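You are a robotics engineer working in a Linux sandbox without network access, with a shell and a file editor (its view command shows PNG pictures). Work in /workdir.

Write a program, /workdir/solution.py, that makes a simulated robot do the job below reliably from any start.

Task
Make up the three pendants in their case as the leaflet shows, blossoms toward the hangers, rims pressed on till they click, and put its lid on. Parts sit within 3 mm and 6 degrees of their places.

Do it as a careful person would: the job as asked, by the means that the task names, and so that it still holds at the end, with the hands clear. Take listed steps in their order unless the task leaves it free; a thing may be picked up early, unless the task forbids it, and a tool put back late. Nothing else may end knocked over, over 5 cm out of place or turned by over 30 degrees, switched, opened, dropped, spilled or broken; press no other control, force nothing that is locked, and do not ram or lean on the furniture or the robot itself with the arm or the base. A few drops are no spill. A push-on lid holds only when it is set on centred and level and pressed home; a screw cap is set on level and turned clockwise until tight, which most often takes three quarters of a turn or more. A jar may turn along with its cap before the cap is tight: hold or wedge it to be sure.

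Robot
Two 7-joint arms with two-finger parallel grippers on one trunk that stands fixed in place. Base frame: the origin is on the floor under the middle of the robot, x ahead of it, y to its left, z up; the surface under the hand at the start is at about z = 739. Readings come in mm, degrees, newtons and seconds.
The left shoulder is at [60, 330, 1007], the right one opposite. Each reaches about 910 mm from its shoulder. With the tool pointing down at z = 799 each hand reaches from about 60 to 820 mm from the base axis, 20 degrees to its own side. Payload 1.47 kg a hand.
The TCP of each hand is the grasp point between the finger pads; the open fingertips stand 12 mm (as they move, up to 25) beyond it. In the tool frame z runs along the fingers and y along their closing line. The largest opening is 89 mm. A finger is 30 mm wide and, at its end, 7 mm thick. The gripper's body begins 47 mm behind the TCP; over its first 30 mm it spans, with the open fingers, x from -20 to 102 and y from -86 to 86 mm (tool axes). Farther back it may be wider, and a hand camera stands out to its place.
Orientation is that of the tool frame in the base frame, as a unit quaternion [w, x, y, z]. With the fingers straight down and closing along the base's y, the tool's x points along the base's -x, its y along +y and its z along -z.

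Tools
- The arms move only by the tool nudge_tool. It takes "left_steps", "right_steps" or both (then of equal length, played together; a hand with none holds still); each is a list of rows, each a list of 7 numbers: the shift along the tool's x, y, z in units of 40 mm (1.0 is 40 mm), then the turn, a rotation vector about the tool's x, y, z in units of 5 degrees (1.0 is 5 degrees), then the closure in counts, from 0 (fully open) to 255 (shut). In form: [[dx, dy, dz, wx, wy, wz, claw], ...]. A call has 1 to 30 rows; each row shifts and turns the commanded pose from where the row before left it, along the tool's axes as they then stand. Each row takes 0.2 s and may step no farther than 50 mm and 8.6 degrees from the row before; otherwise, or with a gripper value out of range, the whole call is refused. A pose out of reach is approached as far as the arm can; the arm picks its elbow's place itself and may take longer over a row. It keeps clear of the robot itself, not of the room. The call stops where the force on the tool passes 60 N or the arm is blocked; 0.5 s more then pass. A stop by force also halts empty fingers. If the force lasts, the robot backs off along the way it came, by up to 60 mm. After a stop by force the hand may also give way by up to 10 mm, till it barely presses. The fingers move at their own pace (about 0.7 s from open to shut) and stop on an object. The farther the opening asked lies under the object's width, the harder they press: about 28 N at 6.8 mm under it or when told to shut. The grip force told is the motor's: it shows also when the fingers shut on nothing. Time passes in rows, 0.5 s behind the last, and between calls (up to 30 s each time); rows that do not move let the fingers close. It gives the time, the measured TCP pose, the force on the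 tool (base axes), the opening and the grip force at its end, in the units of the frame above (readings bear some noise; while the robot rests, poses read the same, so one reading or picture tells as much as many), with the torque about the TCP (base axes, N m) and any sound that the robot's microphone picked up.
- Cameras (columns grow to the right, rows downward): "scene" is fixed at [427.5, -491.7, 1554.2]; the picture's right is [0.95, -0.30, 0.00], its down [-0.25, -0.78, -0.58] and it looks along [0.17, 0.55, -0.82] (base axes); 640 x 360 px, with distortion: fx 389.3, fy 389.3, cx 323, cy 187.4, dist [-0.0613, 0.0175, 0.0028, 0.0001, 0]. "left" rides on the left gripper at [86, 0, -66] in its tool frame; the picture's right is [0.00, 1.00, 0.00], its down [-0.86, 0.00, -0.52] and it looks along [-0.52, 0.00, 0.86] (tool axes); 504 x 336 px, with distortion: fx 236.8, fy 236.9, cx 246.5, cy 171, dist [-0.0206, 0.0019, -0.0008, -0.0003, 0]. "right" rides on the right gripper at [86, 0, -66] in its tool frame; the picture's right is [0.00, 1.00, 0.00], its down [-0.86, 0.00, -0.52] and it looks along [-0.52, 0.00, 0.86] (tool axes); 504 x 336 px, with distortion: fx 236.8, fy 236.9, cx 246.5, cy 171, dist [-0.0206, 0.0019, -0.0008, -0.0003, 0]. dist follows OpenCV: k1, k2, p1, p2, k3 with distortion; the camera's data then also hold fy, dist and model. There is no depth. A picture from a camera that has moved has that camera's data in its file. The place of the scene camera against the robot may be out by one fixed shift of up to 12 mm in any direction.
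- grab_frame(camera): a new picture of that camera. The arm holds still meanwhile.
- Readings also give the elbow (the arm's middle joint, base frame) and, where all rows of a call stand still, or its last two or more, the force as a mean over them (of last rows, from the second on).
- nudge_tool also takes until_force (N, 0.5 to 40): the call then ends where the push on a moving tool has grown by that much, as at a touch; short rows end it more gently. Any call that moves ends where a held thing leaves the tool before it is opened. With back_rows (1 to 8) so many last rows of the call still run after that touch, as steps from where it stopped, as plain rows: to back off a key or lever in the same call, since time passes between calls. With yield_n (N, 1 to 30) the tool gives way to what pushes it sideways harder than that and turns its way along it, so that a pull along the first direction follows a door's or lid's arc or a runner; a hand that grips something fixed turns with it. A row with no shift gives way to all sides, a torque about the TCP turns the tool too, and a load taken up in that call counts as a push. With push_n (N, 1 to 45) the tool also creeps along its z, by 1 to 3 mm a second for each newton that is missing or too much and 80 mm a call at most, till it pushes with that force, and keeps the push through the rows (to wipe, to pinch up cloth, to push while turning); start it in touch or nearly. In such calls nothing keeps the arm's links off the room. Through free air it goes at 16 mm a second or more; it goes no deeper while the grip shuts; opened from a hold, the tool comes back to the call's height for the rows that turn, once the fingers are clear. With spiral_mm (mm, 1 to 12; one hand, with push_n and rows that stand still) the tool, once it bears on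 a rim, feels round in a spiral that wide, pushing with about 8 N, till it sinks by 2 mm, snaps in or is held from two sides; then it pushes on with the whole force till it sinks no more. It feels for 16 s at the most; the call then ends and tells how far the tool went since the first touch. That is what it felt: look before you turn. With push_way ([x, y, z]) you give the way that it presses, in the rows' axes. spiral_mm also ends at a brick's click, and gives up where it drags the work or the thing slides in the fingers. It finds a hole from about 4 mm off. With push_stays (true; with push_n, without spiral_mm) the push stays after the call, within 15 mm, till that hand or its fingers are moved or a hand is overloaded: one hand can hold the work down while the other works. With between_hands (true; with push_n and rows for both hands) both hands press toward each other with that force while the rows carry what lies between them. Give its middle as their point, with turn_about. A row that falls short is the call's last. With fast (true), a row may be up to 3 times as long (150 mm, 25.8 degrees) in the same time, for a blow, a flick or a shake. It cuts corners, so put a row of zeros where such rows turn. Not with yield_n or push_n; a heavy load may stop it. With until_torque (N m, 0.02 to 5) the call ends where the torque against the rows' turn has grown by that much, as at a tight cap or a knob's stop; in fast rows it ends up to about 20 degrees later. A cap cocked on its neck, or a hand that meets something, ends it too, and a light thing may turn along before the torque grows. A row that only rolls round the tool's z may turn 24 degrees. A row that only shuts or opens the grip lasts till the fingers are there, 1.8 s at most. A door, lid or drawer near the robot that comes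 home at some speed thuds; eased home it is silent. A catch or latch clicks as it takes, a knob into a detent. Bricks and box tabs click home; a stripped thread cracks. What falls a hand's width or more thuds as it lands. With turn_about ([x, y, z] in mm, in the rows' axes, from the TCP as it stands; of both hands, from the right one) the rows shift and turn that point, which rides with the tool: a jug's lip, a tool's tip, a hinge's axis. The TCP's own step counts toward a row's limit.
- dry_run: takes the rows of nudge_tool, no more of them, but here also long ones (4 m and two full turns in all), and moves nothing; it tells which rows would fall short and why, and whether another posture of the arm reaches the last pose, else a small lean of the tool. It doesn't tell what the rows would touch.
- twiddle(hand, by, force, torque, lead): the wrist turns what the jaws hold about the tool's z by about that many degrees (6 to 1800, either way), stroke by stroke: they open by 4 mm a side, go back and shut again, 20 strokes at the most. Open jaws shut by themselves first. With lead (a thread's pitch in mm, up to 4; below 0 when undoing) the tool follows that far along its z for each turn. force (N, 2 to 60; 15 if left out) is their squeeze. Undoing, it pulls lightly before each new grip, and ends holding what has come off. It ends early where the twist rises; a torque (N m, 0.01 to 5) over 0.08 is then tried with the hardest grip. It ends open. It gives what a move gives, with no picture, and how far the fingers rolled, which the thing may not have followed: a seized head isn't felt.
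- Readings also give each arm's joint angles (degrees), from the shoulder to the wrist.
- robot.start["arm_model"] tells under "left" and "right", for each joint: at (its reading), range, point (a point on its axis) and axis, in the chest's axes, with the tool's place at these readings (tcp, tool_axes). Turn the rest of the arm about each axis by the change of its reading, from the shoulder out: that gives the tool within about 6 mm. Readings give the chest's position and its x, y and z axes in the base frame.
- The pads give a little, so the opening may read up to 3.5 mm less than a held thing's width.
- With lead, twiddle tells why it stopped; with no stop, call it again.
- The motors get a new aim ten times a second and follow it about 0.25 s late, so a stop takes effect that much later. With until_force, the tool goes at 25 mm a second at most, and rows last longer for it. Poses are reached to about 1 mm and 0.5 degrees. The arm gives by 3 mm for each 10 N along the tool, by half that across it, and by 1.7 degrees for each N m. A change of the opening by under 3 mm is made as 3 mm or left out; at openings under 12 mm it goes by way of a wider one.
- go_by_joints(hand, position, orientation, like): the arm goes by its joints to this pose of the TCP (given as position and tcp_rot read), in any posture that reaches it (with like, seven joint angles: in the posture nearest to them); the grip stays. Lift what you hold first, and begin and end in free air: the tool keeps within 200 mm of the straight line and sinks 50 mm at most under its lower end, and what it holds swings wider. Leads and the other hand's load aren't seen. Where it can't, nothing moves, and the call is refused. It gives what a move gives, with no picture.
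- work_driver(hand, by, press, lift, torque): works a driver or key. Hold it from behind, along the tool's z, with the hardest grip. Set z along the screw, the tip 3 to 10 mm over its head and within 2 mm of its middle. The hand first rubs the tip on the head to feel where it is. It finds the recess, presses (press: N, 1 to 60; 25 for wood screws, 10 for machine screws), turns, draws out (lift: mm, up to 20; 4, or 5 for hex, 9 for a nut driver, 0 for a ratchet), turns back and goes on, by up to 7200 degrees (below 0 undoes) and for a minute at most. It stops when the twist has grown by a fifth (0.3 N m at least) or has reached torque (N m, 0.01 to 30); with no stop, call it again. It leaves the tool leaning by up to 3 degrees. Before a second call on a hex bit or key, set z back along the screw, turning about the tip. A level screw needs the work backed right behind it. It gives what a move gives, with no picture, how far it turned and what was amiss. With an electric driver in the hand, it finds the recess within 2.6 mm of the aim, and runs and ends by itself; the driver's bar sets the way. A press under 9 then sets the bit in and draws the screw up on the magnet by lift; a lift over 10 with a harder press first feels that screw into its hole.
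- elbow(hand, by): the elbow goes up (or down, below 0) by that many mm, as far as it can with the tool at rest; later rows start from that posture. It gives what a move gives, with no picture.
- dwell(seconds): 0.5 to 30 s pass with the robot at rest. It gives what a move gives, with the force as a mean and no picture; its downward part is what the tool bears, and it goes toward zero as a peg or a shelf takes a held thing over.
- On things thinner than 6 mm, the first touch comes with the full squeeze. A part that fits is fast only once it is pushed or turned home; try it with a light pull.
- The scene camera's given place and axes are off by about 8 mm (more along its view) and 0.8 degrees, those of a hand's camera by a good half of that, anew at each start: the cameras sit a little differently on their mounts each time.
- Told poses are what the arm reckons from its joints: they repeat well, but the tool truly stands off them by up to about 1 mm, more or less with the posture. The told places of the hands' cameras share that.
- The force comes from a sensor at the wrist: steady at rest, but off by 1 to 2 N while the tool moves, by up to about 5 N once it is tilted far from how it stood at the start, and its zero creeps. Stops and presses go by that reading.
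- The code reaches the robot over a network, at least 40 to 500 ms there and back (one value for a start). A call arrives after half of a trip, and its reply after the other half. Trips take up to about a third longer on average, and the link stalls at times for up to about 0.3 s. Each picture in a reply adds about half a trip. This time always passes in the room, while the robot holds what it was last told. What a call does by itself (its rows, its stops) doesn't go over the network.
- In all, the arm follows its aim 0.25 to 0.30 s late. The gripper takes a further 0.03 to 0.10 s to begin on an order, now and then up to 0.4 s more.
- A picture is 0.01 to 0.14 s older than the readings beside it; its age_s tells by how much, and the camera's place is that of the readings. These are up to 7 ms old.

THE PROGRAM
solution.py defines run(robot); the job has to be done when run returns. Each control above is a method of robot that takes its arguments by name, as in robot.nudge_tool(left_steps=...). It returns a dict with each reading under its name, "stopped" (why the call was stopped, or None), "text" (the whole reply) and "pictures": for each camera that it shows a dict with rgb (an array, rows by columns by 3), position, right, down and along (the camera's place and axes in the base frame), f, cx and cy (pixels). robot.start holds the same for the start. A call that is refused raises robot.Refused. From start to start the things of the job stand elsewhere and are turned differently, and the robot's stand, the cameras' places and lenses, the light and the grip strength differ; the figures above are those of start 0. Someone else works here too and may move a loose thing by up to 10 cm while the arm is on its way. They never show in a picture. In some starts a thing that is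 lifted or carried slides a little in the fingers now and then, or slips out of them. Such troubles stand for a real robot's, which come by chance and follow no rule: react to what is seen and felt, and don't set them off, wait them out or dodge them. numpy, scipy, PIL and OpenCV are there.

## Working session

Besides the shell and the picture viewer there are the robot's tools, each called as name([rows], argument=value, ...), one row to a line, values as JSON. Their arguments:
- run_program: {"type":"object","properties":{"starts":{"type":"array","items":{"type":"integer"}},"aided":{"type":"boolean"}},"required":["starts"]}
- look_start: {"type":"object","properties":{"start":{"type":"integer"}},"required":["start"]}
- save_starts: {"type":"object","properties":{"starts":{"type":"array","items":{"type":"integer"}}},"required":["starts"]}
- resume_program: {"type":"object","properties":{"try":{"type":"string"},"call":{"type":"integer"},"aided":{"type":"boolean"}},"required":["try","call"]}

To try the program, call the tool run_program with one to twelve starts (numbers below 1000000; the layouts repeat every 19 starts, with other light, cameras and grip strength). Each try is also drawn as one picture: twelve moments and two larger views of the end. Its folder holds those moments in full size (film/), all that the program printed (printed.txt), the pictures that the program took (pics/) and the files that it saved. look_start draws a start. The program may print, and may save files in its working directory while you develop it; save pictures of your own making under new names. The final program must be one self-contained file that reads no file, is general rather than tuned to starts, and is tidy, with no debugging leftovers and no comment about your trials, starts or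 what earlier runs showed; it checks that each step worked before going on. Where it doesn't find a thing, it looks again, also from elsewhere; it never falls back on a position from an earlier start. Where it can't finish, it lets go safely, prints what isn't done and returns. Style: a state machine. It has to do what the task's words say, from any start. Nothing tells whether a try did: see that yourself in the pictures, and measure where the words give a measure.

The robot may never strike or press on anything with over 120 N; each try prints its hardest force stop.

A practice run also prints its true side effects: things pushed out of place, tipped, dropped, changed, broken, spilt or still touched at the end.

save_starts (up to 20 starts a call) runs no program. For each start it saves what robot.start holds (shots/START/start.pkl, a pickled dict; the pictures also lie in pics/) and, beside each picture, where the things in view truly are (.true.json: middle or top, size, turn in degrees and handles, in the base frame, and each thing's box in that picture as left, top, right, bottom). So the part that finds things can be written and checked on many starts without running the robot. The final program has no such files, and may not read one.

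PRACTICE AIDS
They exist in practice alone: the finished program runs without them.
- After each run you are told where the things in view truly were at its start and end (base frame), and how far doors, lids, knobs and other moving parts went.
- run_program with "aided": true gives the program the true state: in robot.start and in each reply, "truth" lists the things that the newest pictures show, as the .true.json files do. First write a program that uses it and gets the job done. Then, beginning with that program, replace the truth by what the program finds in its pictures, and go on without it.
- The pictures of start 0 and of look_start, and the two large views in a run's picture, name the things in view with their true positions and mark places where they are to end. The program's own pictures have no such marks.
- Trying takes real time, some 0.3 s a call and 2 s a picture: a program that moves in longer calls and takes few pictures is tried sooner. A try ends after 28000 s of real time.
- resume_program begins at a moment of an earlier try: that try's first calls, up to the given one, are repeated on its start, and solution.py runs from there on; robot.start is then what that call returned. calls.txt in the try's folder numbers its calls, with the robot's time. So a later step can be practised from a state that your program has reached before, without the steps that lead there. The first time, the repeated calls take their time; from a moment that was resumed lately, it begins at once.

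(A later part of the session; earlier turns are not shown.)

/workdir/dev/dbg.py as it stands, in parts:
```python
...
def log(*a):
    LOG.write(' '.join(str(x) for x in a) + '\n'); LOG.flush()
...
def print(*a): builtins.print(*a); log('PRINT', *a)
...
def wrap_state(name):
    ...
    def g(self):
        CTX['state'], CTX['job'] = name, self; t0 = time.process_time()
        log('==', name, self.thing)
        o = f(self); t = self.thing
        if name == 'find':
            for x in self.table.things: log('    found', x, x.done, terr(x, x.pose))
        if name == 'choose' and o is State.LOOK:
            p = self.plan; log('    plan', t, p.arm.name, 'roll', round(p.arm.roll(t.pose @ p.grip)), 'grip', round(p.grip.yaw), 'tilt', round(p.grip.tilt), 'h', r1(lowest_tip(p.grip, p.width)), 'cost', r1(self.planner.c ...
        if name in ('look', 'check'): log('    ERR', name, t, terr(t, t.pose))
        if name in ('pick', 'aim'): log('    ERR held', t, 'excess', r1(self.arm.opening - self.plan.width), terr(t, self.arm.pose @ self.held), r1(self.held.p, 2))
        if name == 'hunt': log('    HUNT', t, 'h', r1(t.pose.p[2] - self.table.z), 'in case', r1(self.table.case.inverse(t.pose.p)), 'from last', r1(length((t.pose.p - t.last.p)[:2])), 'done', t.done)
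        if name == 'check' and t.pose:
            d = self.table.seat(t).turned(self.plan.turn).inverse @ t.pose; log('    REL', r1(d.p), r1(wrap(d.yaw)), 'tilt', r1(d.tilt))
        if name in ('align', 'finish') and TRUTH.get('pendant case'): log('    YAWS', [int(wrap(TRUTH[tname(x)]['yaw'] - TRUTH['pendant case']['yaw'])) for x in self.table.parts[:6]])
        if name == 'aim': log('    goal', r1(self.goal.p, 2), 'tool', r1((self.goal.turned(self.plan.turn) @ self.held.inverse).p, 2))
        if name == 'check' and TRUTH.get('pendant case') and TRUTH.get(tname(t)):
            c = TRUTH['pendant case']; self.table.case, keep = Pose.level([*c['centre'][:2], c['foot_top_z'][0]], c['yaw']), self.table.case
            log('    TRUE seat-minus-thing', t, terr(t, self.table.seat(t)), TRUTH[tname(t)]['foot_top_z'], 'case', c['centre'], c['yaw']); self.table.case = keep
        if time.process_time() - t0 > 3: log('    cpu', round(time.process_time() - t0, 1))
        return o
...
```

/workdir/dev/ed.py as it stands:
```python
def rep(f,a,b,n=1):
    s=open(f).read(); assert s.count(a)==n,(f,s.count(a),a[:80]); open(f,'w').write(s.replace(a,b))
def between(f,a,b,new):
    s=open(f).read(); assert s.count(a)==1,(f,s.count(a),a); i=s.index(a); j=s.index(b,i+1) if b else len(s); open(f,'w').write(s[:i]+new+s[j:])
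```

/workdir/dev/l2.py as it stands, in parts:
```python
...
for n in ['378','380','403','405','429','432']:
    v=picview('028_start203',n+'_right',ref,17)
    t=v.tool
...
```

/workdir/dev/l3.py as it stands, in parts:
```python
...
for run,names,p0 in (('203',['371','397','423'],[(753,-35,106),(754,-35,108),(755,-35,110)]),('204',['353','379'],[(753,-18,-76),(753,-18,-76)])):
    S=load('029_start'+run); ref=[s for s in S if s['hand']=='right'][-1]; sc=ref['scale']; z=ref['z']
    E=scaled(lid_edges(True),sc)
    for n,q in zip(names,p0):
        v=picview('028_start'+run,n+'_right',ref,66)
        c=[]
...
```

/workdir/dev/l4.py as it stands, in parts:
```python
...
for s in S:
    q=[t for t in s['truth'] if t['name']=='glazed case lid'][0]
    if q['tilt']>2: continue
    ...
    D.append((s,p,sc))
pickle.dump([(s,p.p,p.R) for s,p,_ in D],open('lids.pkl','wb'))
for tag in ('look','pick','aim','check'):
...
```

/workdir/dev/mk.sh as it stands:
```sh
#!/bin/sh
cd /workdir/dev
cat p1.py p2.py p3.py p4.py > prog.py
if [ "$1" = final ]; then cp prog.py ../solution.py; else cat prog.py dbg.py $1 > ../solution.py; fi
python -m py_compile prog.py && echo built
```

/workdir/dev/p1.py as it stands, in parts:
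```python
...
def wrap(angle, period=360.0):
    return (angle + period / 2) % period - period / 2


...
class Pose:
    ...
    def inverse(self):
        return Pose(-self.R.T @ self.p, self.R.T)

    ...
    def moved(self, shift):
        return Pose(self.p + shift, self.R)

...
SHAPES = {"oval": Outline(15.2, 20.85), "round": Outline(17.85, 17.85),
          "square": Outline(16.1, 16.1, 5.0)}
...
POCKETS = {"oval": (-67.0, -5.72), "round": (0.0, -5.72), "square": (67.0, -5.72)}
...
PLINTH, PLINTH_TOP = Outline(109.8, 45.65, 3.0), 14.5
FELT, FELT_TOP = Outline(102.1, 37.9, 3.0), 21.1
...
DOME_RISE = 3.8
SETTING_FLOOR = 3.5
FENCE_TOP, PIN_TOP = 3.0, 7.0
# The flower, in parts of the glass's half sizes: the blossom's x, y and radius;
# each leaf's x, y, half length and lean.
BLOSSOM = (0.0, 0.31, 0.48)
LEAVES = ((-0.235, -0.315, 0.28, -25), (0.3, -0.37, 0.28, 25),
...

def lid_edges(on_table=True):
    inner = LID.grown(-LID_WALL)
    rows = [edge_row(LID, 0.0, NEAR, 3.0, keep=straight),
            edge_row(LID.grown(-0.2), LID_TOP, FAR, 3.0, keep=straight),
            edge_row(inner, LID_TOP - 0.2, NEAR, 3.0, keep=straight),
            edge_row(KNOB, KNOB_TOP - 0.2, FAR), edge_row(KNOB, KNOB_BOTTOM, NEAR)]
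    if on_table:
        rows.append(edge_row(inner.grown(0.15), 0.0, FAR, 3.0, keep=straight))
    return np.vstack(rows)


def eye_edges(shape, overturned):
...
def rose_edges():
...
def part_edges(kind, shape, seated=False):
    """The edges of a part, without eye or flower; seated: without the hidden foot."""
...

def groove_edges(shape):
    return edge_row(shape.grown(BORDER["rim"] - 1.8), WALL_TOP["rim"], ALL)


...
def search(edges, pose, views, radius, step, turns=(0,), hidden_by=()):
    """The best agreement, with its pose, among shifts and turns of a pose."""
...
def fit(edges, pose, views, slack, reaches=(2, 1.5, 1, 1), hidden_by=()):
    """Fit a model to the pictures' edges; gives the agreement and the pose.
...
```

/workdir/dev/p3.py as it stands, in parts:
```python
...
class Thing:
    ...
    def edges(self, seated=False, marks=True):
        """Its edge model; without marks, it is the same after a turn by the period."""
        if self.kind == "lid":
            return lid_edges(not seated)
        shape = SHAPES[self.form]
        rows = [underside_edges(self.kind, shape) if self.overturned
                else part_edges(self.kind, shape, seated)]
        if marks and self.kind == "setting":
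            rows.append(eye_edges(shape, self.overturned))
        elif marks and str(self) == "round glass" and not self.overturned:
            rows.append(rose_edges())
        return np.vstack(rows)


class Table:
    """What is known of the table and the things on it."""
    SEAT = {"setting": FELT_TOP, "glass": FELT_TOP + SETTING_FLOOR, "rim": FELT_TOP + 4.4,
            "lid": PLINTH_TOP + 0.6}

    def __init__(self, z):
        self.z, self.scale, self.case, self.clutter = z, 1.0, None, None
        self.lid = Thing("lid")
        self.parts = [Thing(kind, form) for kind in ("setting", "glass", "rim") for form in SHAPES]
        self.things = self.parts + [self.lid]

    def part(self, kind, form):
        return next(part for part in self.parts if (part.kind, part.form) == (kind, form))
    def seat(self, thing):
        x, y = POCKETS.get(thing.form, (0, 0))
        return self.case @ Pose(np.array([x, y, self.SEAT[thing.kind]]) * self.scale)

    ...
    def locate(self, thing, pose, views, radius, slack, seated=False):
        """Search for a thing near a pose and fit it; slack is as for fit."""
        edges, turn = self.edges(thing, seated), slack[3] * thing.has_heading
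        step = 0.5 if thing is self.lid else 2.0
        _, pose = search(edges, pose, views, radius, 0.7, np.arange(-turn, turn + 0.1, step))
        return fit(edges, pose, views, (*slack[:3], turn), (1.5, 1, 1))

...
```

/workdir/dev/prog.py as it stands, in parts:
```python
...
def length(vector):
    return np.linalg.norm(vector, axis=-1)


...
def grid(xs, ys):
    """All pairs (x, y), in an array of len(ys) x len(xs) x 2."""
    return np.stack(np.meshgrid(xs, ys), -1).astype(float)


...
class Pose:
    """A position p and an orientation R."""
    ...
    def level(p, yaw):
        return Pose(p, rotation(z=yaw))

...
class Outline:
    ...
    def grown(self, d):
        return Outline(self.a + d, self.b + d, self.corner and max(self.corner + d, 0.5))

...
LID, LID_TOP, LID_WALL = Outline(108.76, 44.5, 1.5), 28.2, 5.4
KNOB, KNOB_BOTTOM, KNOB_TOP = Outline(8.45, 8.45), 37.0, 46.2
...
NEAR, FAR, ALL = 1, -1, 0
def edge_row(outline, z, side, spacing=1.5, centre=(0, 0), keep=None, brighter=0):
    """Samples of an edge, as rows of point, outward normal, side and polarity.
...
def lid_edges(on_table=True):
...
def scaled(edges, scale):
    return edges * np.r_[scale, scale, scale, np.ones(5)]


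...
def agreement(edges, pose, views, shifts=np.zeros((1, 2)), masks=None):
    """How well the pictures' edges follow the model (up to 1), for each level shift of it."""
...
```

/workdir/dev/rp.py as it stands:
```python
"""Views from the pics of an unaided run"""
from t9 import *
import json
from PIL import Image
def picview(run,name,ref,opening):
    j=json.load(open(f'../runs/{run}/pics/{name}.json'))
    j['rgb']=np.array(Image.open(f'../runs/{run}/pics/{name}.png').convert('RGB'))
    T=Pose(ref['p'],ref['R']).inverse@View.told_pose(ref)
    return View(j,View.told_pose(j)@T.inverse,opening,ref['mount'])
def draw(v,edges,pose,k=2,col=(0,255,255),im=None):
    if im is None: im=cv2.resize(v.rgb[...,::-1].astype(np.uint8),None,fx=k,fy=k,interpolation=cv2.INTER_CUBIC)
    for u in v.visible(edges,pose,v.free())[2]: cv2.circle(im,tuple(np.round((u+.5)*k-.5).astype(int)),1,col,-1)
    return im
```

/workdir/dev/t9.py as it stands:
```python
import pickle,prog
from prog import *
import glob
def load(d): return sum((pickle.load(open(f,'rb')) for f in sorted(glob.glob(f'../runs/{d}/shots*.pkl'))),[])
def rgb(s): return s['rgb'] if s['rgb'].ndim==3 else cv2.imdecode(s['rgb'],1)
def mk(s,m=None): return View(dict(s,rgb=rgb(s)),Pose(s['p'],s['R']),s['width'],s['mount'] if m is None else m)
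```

```bash
cd /workdir/dev; cat > l5.py <<'E'
from rp import *
D=[(s['tag'],mk(s),Pose(p,R),s['scale'],s['id']) for s,p,R in pickle.load(open('lids.pkl','rb'))]
for run,L in (('203',[('371','look',(753.5,-34,0,106.2)),('397','look',(753.1,-34.7,0,109.3)),('423','look',(753.8,-34.6,0,111.6)),('432','aim',(521.5,18.8,53.2,-85.4))]),('204',[('353','look',(753,-18,0,-75.8)),('379','look',(754,-17.6,0,-75.4))])):
    S=load('029_start'+run); ref=[s for s in S if s['hand']=='right'][-1]
    for n,tag,q in L: D.append((tag,picview('028_start'+run,n+'_right',ref,66 if tag=='look' else 17),Pose.level([q[0],q[1],ref['z']+q[2]],q[3]),ref['scale'],(run,n)))
inner=LID.grown(-LID_WALL)
def full(on):
    rows=[edge_row(LID,0.0,NEAR,3.0,keep=straight),edge_row(LID.grown(-0.25),LID_TOP,ALL,3.0,keep=straight),edge_row(inner,LID_TOP-0.1,ALL,3.0,keep=straight),edge_row(KNOB,KNOB_TOP-0.2,FAR),edge_row(KNOB,KNOB_BOTTOM,NEAR)]
    if on: rows.append(edge_row(inner.grown(0.15),0.0,FAR,3.0,keep=straight))
    return np.vstack(rows)
line=np.arange(-8.4,8.5,0.7); sh=grid(line,line).reshape(-1,2)
for name,f in (('old',lambda t:lid_edges(t=='look')),('full',lambda t:full(t!='check'))):
  for tag in ('look','pick','aim','check'):
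    o=[]
    for t,v,p,sc,i in D:
        if t!=tag: continue
        a=agreement(scaled(f(t),sc),p,[v],sh); o.append((a[length(sh)<1].max(),a[length(sh)>2.5].max(),i))
    a=np.array([x[:2] for x in o]); m=a[:,0]-a[:,1]
    print(name,tag,'true',np.percentile(a[:,0],[0,10,50]).round(2),'false',np.percentile(a[:,1],[50,90,100]).round(2),'margin',np.percentile(m,[0,10,50]).round(2),o[m.argmin()][2])
E
python3 l5.py
```

```text
old look true [0.   0.37 0.46] false [0.41 0.44 0.49] margin [-0.01  0.01  0.07] ('203', '397')
old pick true [0.43 0.48 0.53] false [0.44 0.49 0.53] margin [0.03 0.06 0.09] ('018_start46', 118)
old aim true [0.39 0.47 0.54] false [0.45 0.5  0.52] margin [0.03 0.05 0.1 ] ('018_start46', 120)
old check true [0.43 0.46 0.54] false [0.48 0.56 0.59] margin [0.   0.03 0.06] ('023_start59', 91)
full look true [0.   0.47 0.54] false [0.45 0.49 0.55] margin [0.   0.05 0.08] ('018_start46', 104)
full pick true [0.48 0.55 0.6 ] false [0.46 0.49 0.52] margin [0.07 0.1  0.15] ('015_start2', 209)
full aim true [0.51 0.55 0.62] false [0.47 0.51 0.53] margin [0.07 0.11 0.15] ('015_start16', 235)
full check true [0.52 0.57 0.63] false [0.54 0.59 0.61] margin [0.03 0.05 0.08] ('015_start2', 224)
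```

```bash
cd /workdir/dev; cat >> l5.py <<'E'
print()
for name,f in (('old',lambda t:lid_edges(t=='look')),('full',lambda t:full(t!='check'))):
  for tag in ('look','pick','aim','check'):
    o=[]
    for t,v,p,sc,i in D:
        if t!=tag: continue
        a=agreement(scaled(f(t),sc),p,[v],sh); loc=sh@p.R[:2,:2]; T=a[length(sh)<1].max()
        if T>0.1: o.append((T-a[abs(loc[:,0])>2.5].max(),T-a[abs(loc[:,1])>2.5].max()))
    a=np.array(o)
    print(name,tag,'along',np.sort(a[:,0])[:4].round(2),np.median(a[:,0]).round(2),'across',np.sort(a[:,1])[:4].round(2),np.median(a[:,1]).round(2))
E
python3 l5.py | tail -8
```

```text
old look along [0.02 0.04 0.05 0.05] 0.08 across [-0.01 -0.    0.    0.01] 0.1
old pick along [0.05 0.06 0.06 0.06] 0.09 across [0.03 0.08 0.08 0.09] 0.14
old aim along [0.04 0.04 0.05 0.05] 0.1 across [0.03 0.04 0.06 0.09] 0.15
old check along [0.   0.02 0.03 0.03] 0.06 across [0.02 0.03 0.03 0.03] 0.16
full look along [0.04 0.05 0.05 0.05] 0.09 across [0.04 0.05 0.08 0.08] 0.18
full pick along [0.07 0.08 0.08 0.08] 0.15 across [0.13 0.17 0.17 0.17] 0.24
full aim along [0.07 0.08 0.09 0.11] 0.15 across [0.17 0.17 0.18 0.18] 0.22
full check along [0.03 0.03 0.04 0.04] 0.08 across [0.13 0.13 0.14 0.14] 0.2
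```

```bash
cd /workdir/dev; cat > sc.py <<'E'
import glob,re,collections,numpy as np,sys
D=collections.defaultdict(list)
for f in sorted(glob.glob('/workdir/runs/*_start*/log.txt')):
    n=f.split('/')[3]
    if int(n[:3])<int(sys.argv[1]): continue
    st=None; seen=set()
    for l in open(f):
        if l.startswith('=='): w=l.split(); st=w[1]; th=w[-1]; first=True; name=' '.join(w[2:])
        m=re.match(r'\s+fit (\w+) ([-\d.]+)',l)
        if m and first and m.group(1) in('refind_held','look','check'):
            first=False
            if (st,name) not in seen: D[(st,th)].append((float(m.group(2)),n[:3]+'_'+n[9:],name[:3]))
            seen.add((st,name))
for k in sorted(D):
    v=sorted(D[k]); print(k,len(v),'median',v[len(v)//2][0],' '.join('%.2f:%s:%s'%x for x in v[:6]))
E
python3 sc.py 17; grep -B12 "PRINT check" ../runs/029_start203/log.txt ../runs/027_start75/log.txt | grep -E "fit|shot|PRINT" | cut -c1-200
```

```text
('aim', 'glass') 84 median 0.49 0.33:027_84:ova 0.33:029_203:ova 0.34:023_59:rou 0.34:024_66:ova 0.36:027_81:ova 0.39:024_72:ova
('aim', 'lid') 27 median 0.56 0.45:024_73:lid 0.45:027_81:lid 0.47:018_43:lid 0.47:018_46:lid 0.49:023_59:lid 0.49:024_66:lid
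('aim', 'rim') 83 median 0.5 0.28:024_68:squ 0.33:018_48:squ 0.33:027_86:squ 0.34:024_72:rou 0.35:027_74:squ 0.36:024_73:rou
('aim', 'setting') 84 median 0.45 0.33:024_68:squ 0.38:024_69:squ 0.38:027_77:ova 0.39:018_39:ova 0.39:023_60:rou 0.39:024_66:ova
('check', 'glass') 84 median 0.65 0.42:024_72:rou 0.53:027_75:ova 0.57:023_57:rou 0.57:024_66:rou 0.58:018_43:rou 0.58:018_56:rou
('check', 'lid') 27 median 0.63 0.48:018_52:lid 0.53:018_48:lid 0.54:027_84:lid 0.58:024_66:lid 0.59:027_86:lid 0.60:024_72:lid
('check', 'rim') 82 median 0.48 0.35:024_68:rou 0.38:029_202:rou 0.39:018_48:rou 0.41:023_59:ova 0.41:024_66:ova 0.41:024_66:rou
('check', 'setting') 83 median 0.58 0.46:024_68:rou 0.47:024_66:rou 0.49:018_48:squ 0.49:024_68:ova 0.50:018_48:rou 0.50:024_70:squ
('look', 'glass') 86 median 0.63 0.02:018_56:rou 0.03:018_46:squ 0.52:023_57:rou 0.54:018_43:rou 0.55:018_46:rou 0.55:023_59:rou
('look', 'lid') 27 median 0.48 0.04:024_72:lid 0.14:018_46:lid 0.30:018_48:lid 0.35:024_66:lid 0.40:018_43:lid 0.41:018_52:lid
('look', 'rim') 86 median 0.47 0.30:029_203:ova 0.35:018_48:ova 0.35:024_68:rou 0.35:024_70:ova 0.37:023_64:rou 0.39:018_48:rou
('look', 'setting') 90 median 0.5 0.39:018_48:squ 0.39:024_66:rou 0.41:024_73:rou 0.42:017_9:rou 0.42:024_68:rou 0.43:018_48:ova
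('pick', 'glass') 84 median 0.52 0.40:029_203:ova 0.41:027_86:squ 0.42:024_68:ova 0.43:023_59:rou 0.44:024_72:rou 0.45:018_48:ova
('pick', 'lid') 27 median 0.55 0.47:029_203:lid 0.48:018_46:lid 0.48:023_59:lid 0.49:018_48:lid 0.50:024_66:lid 0.51:023_61:lid
('pick', 'rim') 84 median 0.39 0.15:029_204:rou 0.23:029_203:ova 0.24:018_52:rou 0.24:024_70:ova 0.25:018_39:ova 0.27:018_48:rou
('pick', 'setting') 84 median 0.44 0.33:018_48:squ 0.37:018_56:squ 0.38:024_68:squ 0.39:023_61:rou 0.39:024_66:squ 0.39:024_68:rou
../runs/029_start203/log.txt-    shot 68
../runs/029_start203/log.txt-    shot 69
../runs/029_start203/log.txt-    fit refind_case 0.58 [613.35, 33.35, 733.4] yaw -87.3 tilt 0.0 moved [0.03, 0.23, -0.02] -0.1
../runs/029_start203/log.txt-    fit refind_case 0.58 [613.35, 33.35, 733.4] yaw -87.3 tilt 0.0 moved [0.03, 0.23, -0.02] -0.1
../runs/029_start203/log.txt-    fit refind_case 0.58 [613.35, 33.35, 733.4] yaw -87.3 tilt 0.0 moved [0.03, 0.23, -0.02] -0.1
../runs/029_start203/log.txt-    fit check 0.61 [610.52, -35.03, 759.76] yaw -87.5 tilt 10.3 moved [0.37, 0.72, 1.84] -0.3
../runs/029_start203/log.txt:PRINT check: the square glass does not seem to sit in its place
../runs/027_start75/log.txt-    shot 52
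../runs/027_start75/log.txt-    shot 53
../runs/027_start75/log.txt-    fit refind_case 0.61 [645.5, 130.52, 744.66] yaw -87.4 tilt 0.0 moved [0.21, -0.0, 0.33] 0.0
../runs/027_start75/log.txt-    fit refind_case 0.61 [645.5, 130.52, 744.66] yaw -87.4 tilt 0.0 moved [0.21, -0.0, 0.33] 0.0
../runs/027_start75/log.txt-    fit refind_case 0.61 [645.5, 130.52, 744.66] yaw -87.4 tilt 0.0 moved [0.21, -0.0, 0.33] 0.0
../runs/027_start75/log.txt-    fit check 0.53 [638.77, 196.15, 770.16] yaw -89.8 tilt 6.5 moved [-0.22, -0.58, 1.32] -0.4
../runs/027_start75/log.txt:PRINT check: the oval glass does not seem to sit in its place
```

```bash
cd /workdir/dev; for r in 029_start203 027_start75; do grep -B32 -A22 "PRINT check" ../runs/$r/log.txt | grep -vE "shot|refind_case" | sed -E 's/ q \[[^]]*\]//; s/\(.T., \[[^]]*\]\)//' | cut -c1-150; echo; done
```

```text
    fit refind_held 0.18 [531.05, 250.69, 746.66] yaw 8.2 tilt 0.1 moved [-0.2, -0.06, -0.0] 1.9
    ERR held square glass excess -0.3 ([-1.0, -0.5], 0.2, 0.6, 'tilt', 0.1, 0) [-1.05, 0.65, 27.22]
== aim square glass
    199 351.9 nu l 18  [608.0, 12.6, 813.5] F [0.0, 0.2, -0.2]  w 32.0  
    fit refind_held 0.49 [608.16, 13.57, 786.25] yaw -87.1 tilt 0.1 moved [0.08, -0.13, -0.04] 0.2
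    fit refind_held 0.51 [607.98, 14.78, 784.99] yaw -87.1 tilt 0.8 moved [-0.1, -0.33, 0.21] 0.2
    fit refind_held 0.41 [607.66, 15.88, 783.6] yaw -86.7 tilt 0.8 moved [0.28, 0.77, 0.31] -1.4
    fit refind_held 0.28 [607.56, 15.33, 781.8] yaw -79.3 tilt 0.1 moved [0.88, 0.23, 0.01] 2.0
    fit refind_held 0.21 [608.85, 14.82, 780.27] yaw -94.8 tilt 0.1 moved [0.06, -0.28, -0.02] -3.5
    fit refind_held 0.2 [608.57, 13.64, 778.77] yaw -86.9 tilt 0.1 moved [0.49, -0.06, -0.02] 0.4
    fit aim 0.58 [611.14, -33.99, 754.45] yaw -86.6 tilt 0.0 moved [0.24, -0.11, -0.02] 0.6
    ERR held square glass excess -0.3 ([0.2, 0.6], 0.2, 0.9, 'tilt', 0.1, 0) [-0.89, -0.13, 27.26]
    goal [611.14, -33.99, 757.96] tool [610.94, -34.92, 785.21]
== insert square glass
    201 354.7 nu l 9  [611.0, -35.5, 793.1] F [-0.1, 0.3, -0.3]  w 32.0  
    202 357.4 nu l 12 {'until_force': 4.0} [610.9, -35.5, 787.1] F [-0.2, 0.4, 0.6]  w 32.0 stopped in row 11 (left hand): the force on the tool chang
    203 358.9 nu l 9 {'until_force': 8} [610.1, -35.4, 787.0] F [-0.2, 0.3, 0.8]  w 32.0 stopped in row 5 (left hand): the force on the tool changed b
    204 360.2 nu l 2  [610.1, -35.4, 787.0] F [-0.1, 0.3, 0.0]  w 40.5  
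    205 361.6 nu l 4  [610.3, -35.5, 810.6] F [-0.1, 0.3, -0.4]  w 40.5  
== check square glass
    206 363.0 nu l 4  [641.3, 1.7, 814.9] F [-0.1, 0.2, -0.2]  w 66.3  
    208 364.5 nu l 4  [577.3, -1.6, 814.1] F [0.0, 0.3, -0.3]  w 66.3  
    fit check 0.61 [610.52, -35.03, 759.76] yaw -87.5 tilt 10.3 moved [0.37, 0.72, 1.84] -0.3
PRINT check: the square glass does not seem to sit in its place
== recover square glass
    210 366.2 nu l 2  [577.4, -1.4, 814.1] F [0.0, 0.1, -0.4]  w 74.5  
    211 367.7 nu l 4  [577.3, -1.5, 838.6] F [0.0, 0.3, -0.2]  w 74.5  
== choose square glass
== hunt square glass
    212 371.1 nu l 13  [626.6, -23.7, 825.8] F [-0.4, 0.6, 0.0]  w 66.3  
    214 374.9 nu l 15  [605.3, -16.3, 825.8] F [-0.3, 0.4, -0.1]  w 66.3  
    216 378.4 nu l 14  [592.6, -32.0, 825.1] F [0.0, 0.4, -0.1]  w 66.3  
    218 382.6 nu l 17  [607.3, -52.1, 825.5] F [0.0, 0.0, -0.5]  w 66.3  
    SCORE hunt 0.64  ([0.2, 0.6], 1.4, -0.1, 'tilt', 0.8, 0)
    HUNT square glass h 24.5 in case [67.5, -6.2, 24.5] from last 0.0 done True
== choose square glass
== align round rim
    220 389.9 nu l 20  [578.0, 50.7, 814.6] F [0.2, 0.1, 0.0]  w 66.3  
    221 391.1 nu l 3  [593.3, 78.9, 814.0] F [-0.3, 0.2, -0.1]  w 66.3  

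    fit refind_held 0.32 [630.14, -50.98, 756.68] yaw 118.2 tilt 0.0 moved [-0.14, 0.1, -0.02] 0.1
    ERR held oval glass excess -0.4 ([0.2, -0.2], 0.2, 0.3, 'tilt', 0.0, 0) [0.1, -0.06, 27.83]
== aim oval glass
    165 338.3 nu l 27  [590.4, 194.3, 825.5] F [0.2, -0.1, -0.5]  w 29.6  
    fit refind_held 0.5 [590.05, 194.32, 797.68] yaw -87.7 tilt 0.1 moved [-0.45, -0.15, 0.01] -0.3
    fit refind_held 0.54 [589.17, 194.35, 796.16] yaw -87.5 tilt 0.0 moved [0.08, -0.12, -0.01] -0.2
    fit refind_held 0.48 [588.37, 193.88, 794.7] yaw -83.0 tilt 0.0 moved [-0.72, 0.1, 0.03] -1.6
    fit refind_held 0.43 [587.58, 194.46, 793.25] yaw -87.6 tilt 0.1 moved [-1.52, -0.71, 0.08] -2.2
    fit refind_held 0.29 [589.1, 195.05, 791.66] yaw -77.9 tilt 0.0 moved [0.01, -0.13, -0.01] 3.5
    fit refind_held 0.28 [588.05, 193.58, 790.31] yaw -86.8 tilt 0.1 moved [-1.74, -0.89, 0.14] 0.6
    fit aim 0.54 [637.52, 195.93, 765.45] yaw -87.9 tilt 0.0 moved [0.81, -0.11, 0.03] -0.4
    ERR held oval glass excess -0.4 ([0.1, -0.7], 0.7, 0.3, 'tilt', 0.1, 0) [-0.35, 0.08, 27.82]
    goal [637.52, 195.93, 768.86] tool [637.84, 195.9, 796.68]
== insert oval glass
    167 341.5 nu l 9  [638.2, 196.0, 804.9] F [0.0, -0.1, 0.1]  w 29.6  
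    168 344.4 nu l 12 {'until_force': 4.0} [637.6, 195.8, 797.7] F [0.0, -0.3, 0.6]  w 29.6 stopped in row 11 (left hand): the force on the tool chang
    169 346.1 nu l 9 {'until_force': 8} [637.5, 195.8, 797.8] F [-0.4, -0.1, 1.0]  w 29.6 stopped in row 5 (left hand): the force on the tool changed 
    170 347.4 nu l 2  [637.5, 195.8, 797.7] F [-0.1, -0.4, 0.5]  w 38.0  
    171 348.9 nu l 4  [637.3, 195.9, 821.4] F [-0.1, -0.3, -0.2]  w 38.0  
== check oval glass
    172 350.5 nu l 4  [602.4, 226.6, 825.1] F [0.1, -0.2, 0.1]  w 66.0  
    174 352.4 nu l 4  [604.8, 162.8, 825.3] F [-0.2, 0.3, 0.3]  w 66.0  
    fit check 0.53 [638.77, 196.15, 770.16] yaw -89.8 tilt 6.5 moved [-0.22, -0.58, 1.32] -0.4
PRINT check: the oval glass does not seem to sit in its place
== recover oval glass
    176 354.6 nu l 2  [604.8, 162.9, 825.4] F [-0.2, 0.3, 0.2]  w 74.0  
    177 356.1 nu l 4  [605.6, 162.9, 849.6] F [0.0, 0.0, 0.0]  w 74.0  
== choose oval glass
== hunt oval glass
    178 360.7 nu l 18  [639.7, 177.7, 836.2] F [0.2, 0.6, -0.6]  w 66.0  
    180 364.6 nu l 14  [621.5, 186.6, 836.7] F [0.0, 0.6, 0.1]  w 66.0  
    182 368.7 nu l 15  [624.5, 209.4, 836.2] F [-0.3, -1.2, 0.6]  w 66.0  
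    184 372.6 nu l 14  [645.7, 212.6, 835.9] F [-0.2, -0.8, 0.8]  w 66.0  
    SCORE hunt 0.58  ([0.5, 0.0], 1.1, -0.3, 'tilt', 1.4, 0)
    HUNT oval glass h 24.6 in case [-65.7, -4.6, 24.2] from last 0.0 done True
    cpu 3.4
== choose oval glass
    plan round glass left roll -33 grip 0 tilt 0 h 3.2 cost 0.3 turn 0 spot None 
== look round glass
```

```bash
cd /workdir/dev; cat > t1.py <<'E'
from ed import rep, between
rep('p1.py','''def lid_edges(on_table=True):
    inner = LID.grown(-LID_WALL)
    rows = [edge_row(LID, 0.0, NEAR, 3.0, keep=straight),
            edge_row(LID.grown(-0.2), LID_TOP, FAR, 3.0, keep=straight),
            edge_row(inner, LID_TOP - 0.2, NEAR, 3.0, keep=straight),
            edge_row(KNOB, KNOB_TOP - 0.2, FAR), edge_row(KNOB, KNOB_BOTTOM, NEAR)]
    if on_table:
''','''def lid_edges(seated=False):
    inner = LID.grown(-LID_WALL)
    rows = [edge_row(LID, 0.0, NEAR, 3.0, keep=straight),
            edge_row(LID.grown(-0.25), LID_TOP, ALL, 3.0, keep=straight),
            edge_row(inner, LID_TOP - 0.1, ALL, 3.0, keep=straight),
            edge_row(KNOB, KNOB_TOP - 0.2, FAR), edge_row(KNOB, KNOB_BOTTOM, NEAR)]
    if not seated:
''')
rep('p1.py','''def groove_edges(shape):''','''def pendant_edges():
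    """The finished pendants in the case's frame: they show through the lid where the case is."""
    rows = []
    for name, shape in SHAPES.items():
        pendant = [part_edges("rim", shape, seated=True), eye_edges(shape, overturned=False)]
        pendant += [rose_edges()] * (name == "round")
        rows.append(np.vstack(pendant) + np.r_[POCKETS[name], np.zeros(6)])
    return np.vstack(rows)


def groove_edges(shape):''')
rep('p3.py','return lid_edges(not seated)','return lid_edges(seated)')
E
python3 t1.py; ./mk.sh; cat > l6.py <<'E'
from rp import *
import collections
G=collections.defaultdict(list)
for s,p,R in pickle.load(open('lids.pkl','rb')):
    if s['tag']=='check': G[s['id'][0]].append(s)
cases=[]
for n,ss in G.items():
    for k in range(0,len(ss),2):
        s=ss[k]; c=[t for t in s['truth'] if t['name']=='pendant case'][0]; l=[t for t in s['truth'] if t['name']=='glazed case lid'][0]
        cases.append((n,[mk(x) for x in ss[k:k+2]],s,Pose.level([*c['centre'][:2],s['z']],c['yaw']),np.subtract(l['centre'],c['centre'])))
ref=[s for s in load('029_start203') if s['hand']=='right'][-1]
cases.append(('bad203',[picview('028_start203',n+'_right',ref,66) for n in('441','443')],ref,Pose.level([609,23,ref['z']],-85),[-12,-1,29]))
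for n,V,s,C,tr in cases:
    T=Table(s['z']); T.scale=s['scale']; E=scaled(pendant_edges(),T.scale)
    _,p=search(E,C.moved([7,-5,0]),V,14,1.0,range(-3,4)); sc,p=fit(E,p,V,(3,.5,0,2))
    line=np.arange(-14,14.1,1.0); sh=grid(line,line).reshape(-1,2); a=agreement(E,p,V,sh)
    T.case=p; ls,lp=T.locate(T.lid,T.seat(T.lid),V,2.8,(2,2,3,8),True); off=T.seat(T.lid).inverse@lp
    print(n,'case %.2f false %.2f'%(sc,a[length(sh)>3].max()),(p.p-C.p).round(1),round(wrap(p.yaw-C.yaw),1),'| lid %.2f'%ls,off.p.round(1),round(off.yaw,1),round(off.tilt,1),'true',tr)
E
python3 l6.py
```

```text
built
014_start12 case 0.10 false 0.09 [-6.8 -1.3  0.9] 1.3 | lid 0.38 [-0.3 -1.6 -0.3] -1.3 0.2 true [ 0. -1. 26.]
014_start17 case 0.11 false 0.10 [-3.5 -2.   1.1] -2.6 | lid 0.60 [-1.5  4.5 -0.7] 2.5 0.2 true [ 1. -1. 26.]
015_start11 case 0.11 false 0.09 [-2.9  6.7  0.6] -1.8 | lid 0.42 [ 1.8 -0.8  0.1] 1.6 0.4 true [-1.  1. 26.]
015_start16 case 0.11 false 0.10 [-6.3  0.9  0.7] -0.2 | lid 0.59 [1.1 5.9 0.4] 0.0 0.4 true [ 1.  0. 27.]
015_start2 case 0.09 false 0.08 [-5.8  4.  -0.4] 1.0 | lid 0.47 [4.5 4.2 0.2] -1.1 0.8 true [ 1.  0. 26.]
015_start6 case 0.11 false 0.12 [-5.6  7.9  0.1] 2.1 | lid 0.36 [2.9 0.9 0.6] -2.0 0.4 true [ 0.  0. 26.]
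018_start39 case 0.13 false 0.13 [-5.1 -4.1  0.3] -1.1 | lid 0.68 [-3.2  4.1  0.2] 1.2 0.2 true [ 0. -1. 27.]
018_start43 case 0.14 false 0.13 [-3.1  5.1 -0.1] -0.9 | lid 0.65 [5.3 3.5 0.8] 1.0 0.4 true [ 0.  0. 26.]
018_start46 case 0.15 false 0.14 [-3.4  0.3  0. ] -2.4 | lid 0.68 [1.2 3.2 0.6] 2.6 0.3 true [ 0.  0. 25.]
018_start48 case 0.17 false 0.15 [-5.3 -1.8  0.4] -1.9 | lid 0.61 [ 4.1  3.4 -0.3] 1.7 0.2 true [ 0.  1. 26.]
018_start56 case 0.11 false 0.11 [-2.8  5.2  0.6] 3.4 | lid 0.58 [2.5 3.2 0.4] -3.2 0.2 true [ 0.  0. 25.]
023_start57 case 0.13 false 0.12 [-3.5  7.   0.1] 0.9 | lid 0.54 [2.  3.4 0.6] -0.6 0.0 true [ 0.  0. 26.]
023_start59 case 0.11 false 0.10 [-3.9 -3.9  0. ] 0.7 | lid 0.66 [-3.6  4.8  0.9] -0.7 0.5 true [ 1. -1. 26.]
023_start60 case 0.12 false 0.13 [-4.7 -5.5  0.1] -1.7 | lid 0.45 [-4.   3.1  0.2] 3.4 1.0 true [ 0. -1. 26.]
023_start61 case 0.12 false 0.11 [-6.8  2.2  0.5] 1.5 | lid 0.43 [ 0.8  2.4 -0.1] -1.2 0.5 true [ 0.  1. 26.]
023_start63 case 0.13 false 0.13 [-6.   0.5 -0.2] -2.7 | lid 0.49 [0.7 1.8 0.5] 2.9 0.3 true [ 1.  0. 26.]
023_start64 case 0.15 false 0.14 [-7.   5.8 -0.4] -1.6 | lid 0.38 [1.4 1.6 1.2] 1.2 0.6 true [ 0.  0. 26.]
024_start66 case 0.13 false 0.12 [-4.4  7.5  0. ] 3.2 | lid 0.36 [-2.3 -2.9  0.2] -1.8 0.8 true [ 0.  1. 27.]
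024_start68 case 0.12 false 0.11 [-4.6 -3.7 -0.1] -3.0 | lid 0.65 [3.3 4.1 0.6] 2.6 0.5 true [ 0.  0. 26.]
024_start69 case 0.13 false 0.10 [-6.6 -3.2 -0.1] -0.6 | lid 0.51 [ 2.4 -3.2  0.7] 0.7 0.1 true [-1.  0. 26.]
024_start70 case 0.13 false 0.12 [-6.3  1.5 -0.6] -2.1 | lid 0.43 [2.8 1.  0.8] 2.5 0.4 true [ 0. -1. 26.]
024_start72 case 0.10 false 0.09 [-4.4  9.   0.6] 0.1 | lid 0.49 [-1.7  3.7  0.1] -0.6 0.2 true [ 1.  1. 28.]
024_start73 case 0.14 false 0.13 [-0.   4.2 -0.4] -2.9 | lid 0.66 [3.3 2.2 1. ] 2.9 0.5 true [ 0.  0. 27.]
027_start74 case 0.12 false 0.10 [-0.6 -5.7 -0. ] -3.1 | lid 0.58 [-0.8  1.5  0.7] 2.9 0.3 true [ 0.  0. 26.]
027_start75 case 0.14 false 0.13 [-3.   3.7  0.7] 1.4 | lid 0.66 [4.6 3.8 0.1] -1.7 0.2 true [ 1.  0. 25.]
027_start77 case 0.13 false 0.12 [-7.1  3.7  0.6] -3.0 | lid 0.38 [3.5 3.4 1.1] 2.5 0.2 true [ 0.  0. 27.]
027_start81 case 0.16 false 0.16 [-7.2  4.7  0.4] -3.3 | lid 0.43 [4.1 2.  0.3] 3.2 0.7 true [ 0.  0. 26.]
027_start84 case 0.18 false 0.17 [-6.2  3.4 -0.3] -3.1 | lid 0.45 [3.8 3.3 0.6] 1.8 1.8 true [ 0.  0. 25.]
027_start86 case 0.17 false 0.15 [-4.1 -3.2 -0.6] -1.5 | lid 0.67 [2.8 3.5 1.3] 1.3 0.5 true [-1.  0. 26.]
027_start90 case 0.12 false 0.13 [-5.2 -5.7 -0. ] -1.0 | lid 0.40 [-2.2  1.9 -1.4] 3.0 2.4 true [ 1.  0. 27.]
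029_start202 case 0.13 false 0.11 [-7.1 -1.8  0.6] 0.7 | lid 0.46 [ 1.  -1.4 -0.2] -0.5 0.5 true [-1.  0. 26.]
029_start203 case 0.11 false 0.12 [-7.1  1.8 -0.3] -2.2 | lid 0.42 [1.  2.  0.8] 2.4 0.5 true [ 0.  0. 26.]
bad203 case 0.13 false 0.12 [-3.2 -0.5 -0.4] -2.3 | lid 0.43 [-1.9 -1.8  1.1] 1.5 4.3 true [-12, -1, 29]
```

```bash
cd /workdir/dev; cat > t1.py <<'E'
from ed import rep, between
rep('p1.py','''    rows = []
    for name, shape in SHAPES.items():
        pendant = [part_edges("rim", shape, seated=True), eye_edges(shape, overturned=False)]
        pendant += [rose_edges()] * (name == "round")
        rows.append(np.vstack(pendant) + np.r_[POCKETS[name], np.zeros(6)])
    return np.vstack(rows)
''','''    pieces = [(rose_edges(), "glass", "round")]
    for form, shape in SHAPES.items():
        pieces += [(part_edges("rim", shape, seated=True), "rim", form),
                   (eye_edges(shape, overturned=False), "setting", form)]
    return np.vstack([edges + np.r_[POCKETS[form], SEAT[kind], np.zeros(5)] for edges, kind, form in pieces])
''')
rep('p1.py','''SETTING_FLOOR = 3.5
FENCE_TOP, PIN_TOP = 3.0, 7.0
''','''FENCE_TOP, PIN_TOP = 3.0, 7.0
# How high over the table each thing sits in the end.
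SEAT = {"setting": FELT_TOP, "glass": FELT_TOP + 3.5, "rim": FELT_TOP + 4.4, "lid": PLINTH_TOP + 0.6}
''')
rep('p3.py','''    SEAT = {"setting": FELT_TOP, "glass": FELT_TOP + SETTING_FLOOR, "rim": FELT_TOP + 4.4,
            "lid": PLINTH_TOP + 0.6}
''','')
rep('p3.py','self.SEAT[','SEAT[')
E
python3 t1.py; grep -n "SETTING_FLOOR\|\.SEAT" p?.py dbg.py inject*.py; ./mk.sh; python3 l6.py
```

```text
built
014_start12 case 0.37 false 0.19 [-0.1 -0.9  0.8] -0.1 | lid 0.64 [ 0.1 -0.2 -0.1] -0.0 0.2 true [ 0. -1. 26.]
014_start17 case 0.37 false 0.18 [ 0.7  0.2 -0.3] -0.6 | lid 0.61 [0.3 0.1 0.8] 0.4 0.1 true [ 1. -1. 26.]
015_start11 case 0.33 false 0.16 [-0.7  0.  -0.4] -0.0 | lid 0.62 [0.2 0.9 1. ] -0.0 0.5 true [-1.  1. 26.]
015_start16 case 0.37 false 0.17 [-0.5  0.  -0.3] 0.0 | lid 0.62 [-2.   0.9  1.4] -0.1 0.3 true [ 1.  0. 27.]
015_start2 case 0.36 false 0.18 [-0.2  0.3  0.2] 0.4 | lid 0.55 [ 1.  -0.4  0.7] -0.0 0.2 true [ 1.  0. 26.]
015_start6 case 0.39 false 0.25 [1.  0.4 0.3] 0.2 | lid 0.67 [ 0.5 -0.5  0.1] -0.2 0.3 true [ 0.  0. 26.]
018_start39 case 0.43 false 0.25 [-0.8 -0.1 -0.2] 0.0 | lid 0.69 [ 0.8 -0.2  0.7] 0.1 0.3 true [ 0. -1. 27.]
018_start43 case 0.41 false 0.20 [0.3 0.2 0.4] -0.0 | lid 0.65 [ 0.5 -0.   0.2] 0.1 0.4 true [ 0.  0. 26.]
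018_start46 case 0.41 false 0.22 [0.1 0.6 0.1] 0.3 | lid 0.68 [ 0.7 -0.3  0.5] -0.0 0.3 true [ 0.  0. 25.]
018_start48 case 0.43 false 0.23 [-0.3 -0.1 -0.4] -0.9 | lid 0.61 [-0.1  0.1  0.4] 0.7 0.2 true [ 0.  1. 26.]
018_start56 case 0.45 false 0.25 [ 0.6 -0.4  1.3] 0.5 | lid 0.69 [-0.1  0.1 -0.7] -0.3 0.1 true [ 0.  0. 25.]
023_start57 case 0.42 false 0.23 [-0.4 -0.1 -0.4] 0.5 | lid 0.66 [-0.   0.4  1. ] -0.3 0.2 true [ 0.  0. 26.]
023_start59 case 0.37 false 0.18 [-0.  -0.5  0.4] -0.2 | lid 0.66 [-0.3  0.7  0.5] 0.2 0.3 true [ 1. -1. 26.]
023_start60 case 0.42 false 0.21 [-0.4 -0.4  0. ] -0.0 | lid 0.71 [0.4 0.4 0.5] 0.1 0.6 true [ 0. -1. 26.]
023_start61 case 0.43 false 0.22 [ 0.2  0.1 -0.8] 0.3 | lid 0.70 [-0.8  0.3  1.3] 0.1 0.5 true [ 0.  1. 26.]
023_start63 case 0.46 false 0.27 [ 0.3 -0.3  0. ] 0.3 | lid 0.69 [-0.2  0.3  0.4] -0.1 0.5 true [ 1.  0. 26.]
023_start64 case 0.45 false 0.24 [-0.2 -0.4 -0.2] -0.3 | lid 0.66 [0.3 0.  1.1] -0.1 0.6 true [ 0.  0. 26.]
024_start66 case 0.39 false 0.18 [-0.2 -0.3  0.3] -0.3 | lid 0.60 [ 0.6 -0.7  0.6] -0.1 1.0 true [ 0.  1. 27.]
024_start68 case 0.35 false 0.19 [-1.4  1.   0.1] -0.1 | lid 0.65 [-0.2 -0.5  0.4] -0.3 0.5 true [ 0.  0. 26.]
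024_start69 case 0.38 false 0.18 [-0.8 -0.1  0.1] 0.2 | lid 0.71 [0.2 0.2 0.5] -0.1 0.1 true [-1.  0. 26.]
024_start70 case 0.45 false 0.25 [ 0.4 -0.8  0.3] 0.3 | lid 0.68 [ 0.2 -0.6 -0. ] -0.0 0.2 true [ 0. -1. 26.]
024_start72 case 0.36 false 0.20 [-0.8 -0.1  0.1] -0.5 | lid 0.66 [-0.7  1.5  0.4] -0.1 0.2 true [ 1.  1. 28.]
024_start73 case 0.43 false 0.20 [ 0.1  0.2 -0.3] -0.4 | lid 0.67 [ 0.4 -0.7  1. ] 0.5 0.5 true [ 0.  0. 27.]
027_start74 case 0.41 false 0.21 [ 0.3  0.8 -0.2] -0.8 | lid 0.71 [ 0.3 -0.4  0.7] 0.5 0.3 true [ 0.  0. 26.]
027_start75 case 0.46 false 0.25 [ 1.1 -0.3  0.3] -0.2 | lid 0.66 [0.3 0.1 0.6] -0.2 0.2 true [ 1.  0. 25.]
027_start77 case 0.43 false 0.23 [ 0.6 -0.6  0.2] -0.5 | lid 0.66 [0.3 0.3 0.4] 0.0 0.3 true [ 0.  0. 27.]
027_start81 case 0.43 false 0.23 [ 0.   0.4 -0.2] -0.1 | lid 0.68 [ 0.1 -0.2  0.9] 0.0 0.7 true [ 0.  0. 26.]
027_start84 case 0.45 false 0.27 [-0.8  0.2 -0. ] 0.1 | lid 0.66 [0.2 0.2 0.7] 0.3 0.8 true [ 0.  0. 25.]
027_start86 case 0.43 false 0.22 [-0.2 -1.  -0.4] -0.1 | lid 0.67 [-0.2  0.1  1.1] -0.1 0.5 true [-1.  0. 26.]
027_start90 case 0.44 false 0.25 [ 0.6 -0.1  0.2] -0.0 | lid 0.71 [-0.5  0.2  0.4] 0.2 0.1 true [ 1.  0. 27.]
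029_start202 case 0.38 false 0.20 [-0.8  0.3  0.9] 0.4 | lid 0.71 [-0.5  0.  -0.5] -0.2 0.3 true [-1.  0. 26.]
029_start203 case 0.41 false 0.23 [0.5 0.7 1. ] 0.1 | lid 0.68 [-0.1 -0.4 -0.3] 0.0 0.3 true [ 0.  0. 26.]
bad203 case 0.34 false 0.20 [ 0.3  1.3 -0.2] 0.0 | lid 0.40 [-1.6  2.5  0. ] -0.3 0.6 true [-12, -1, 29]
```

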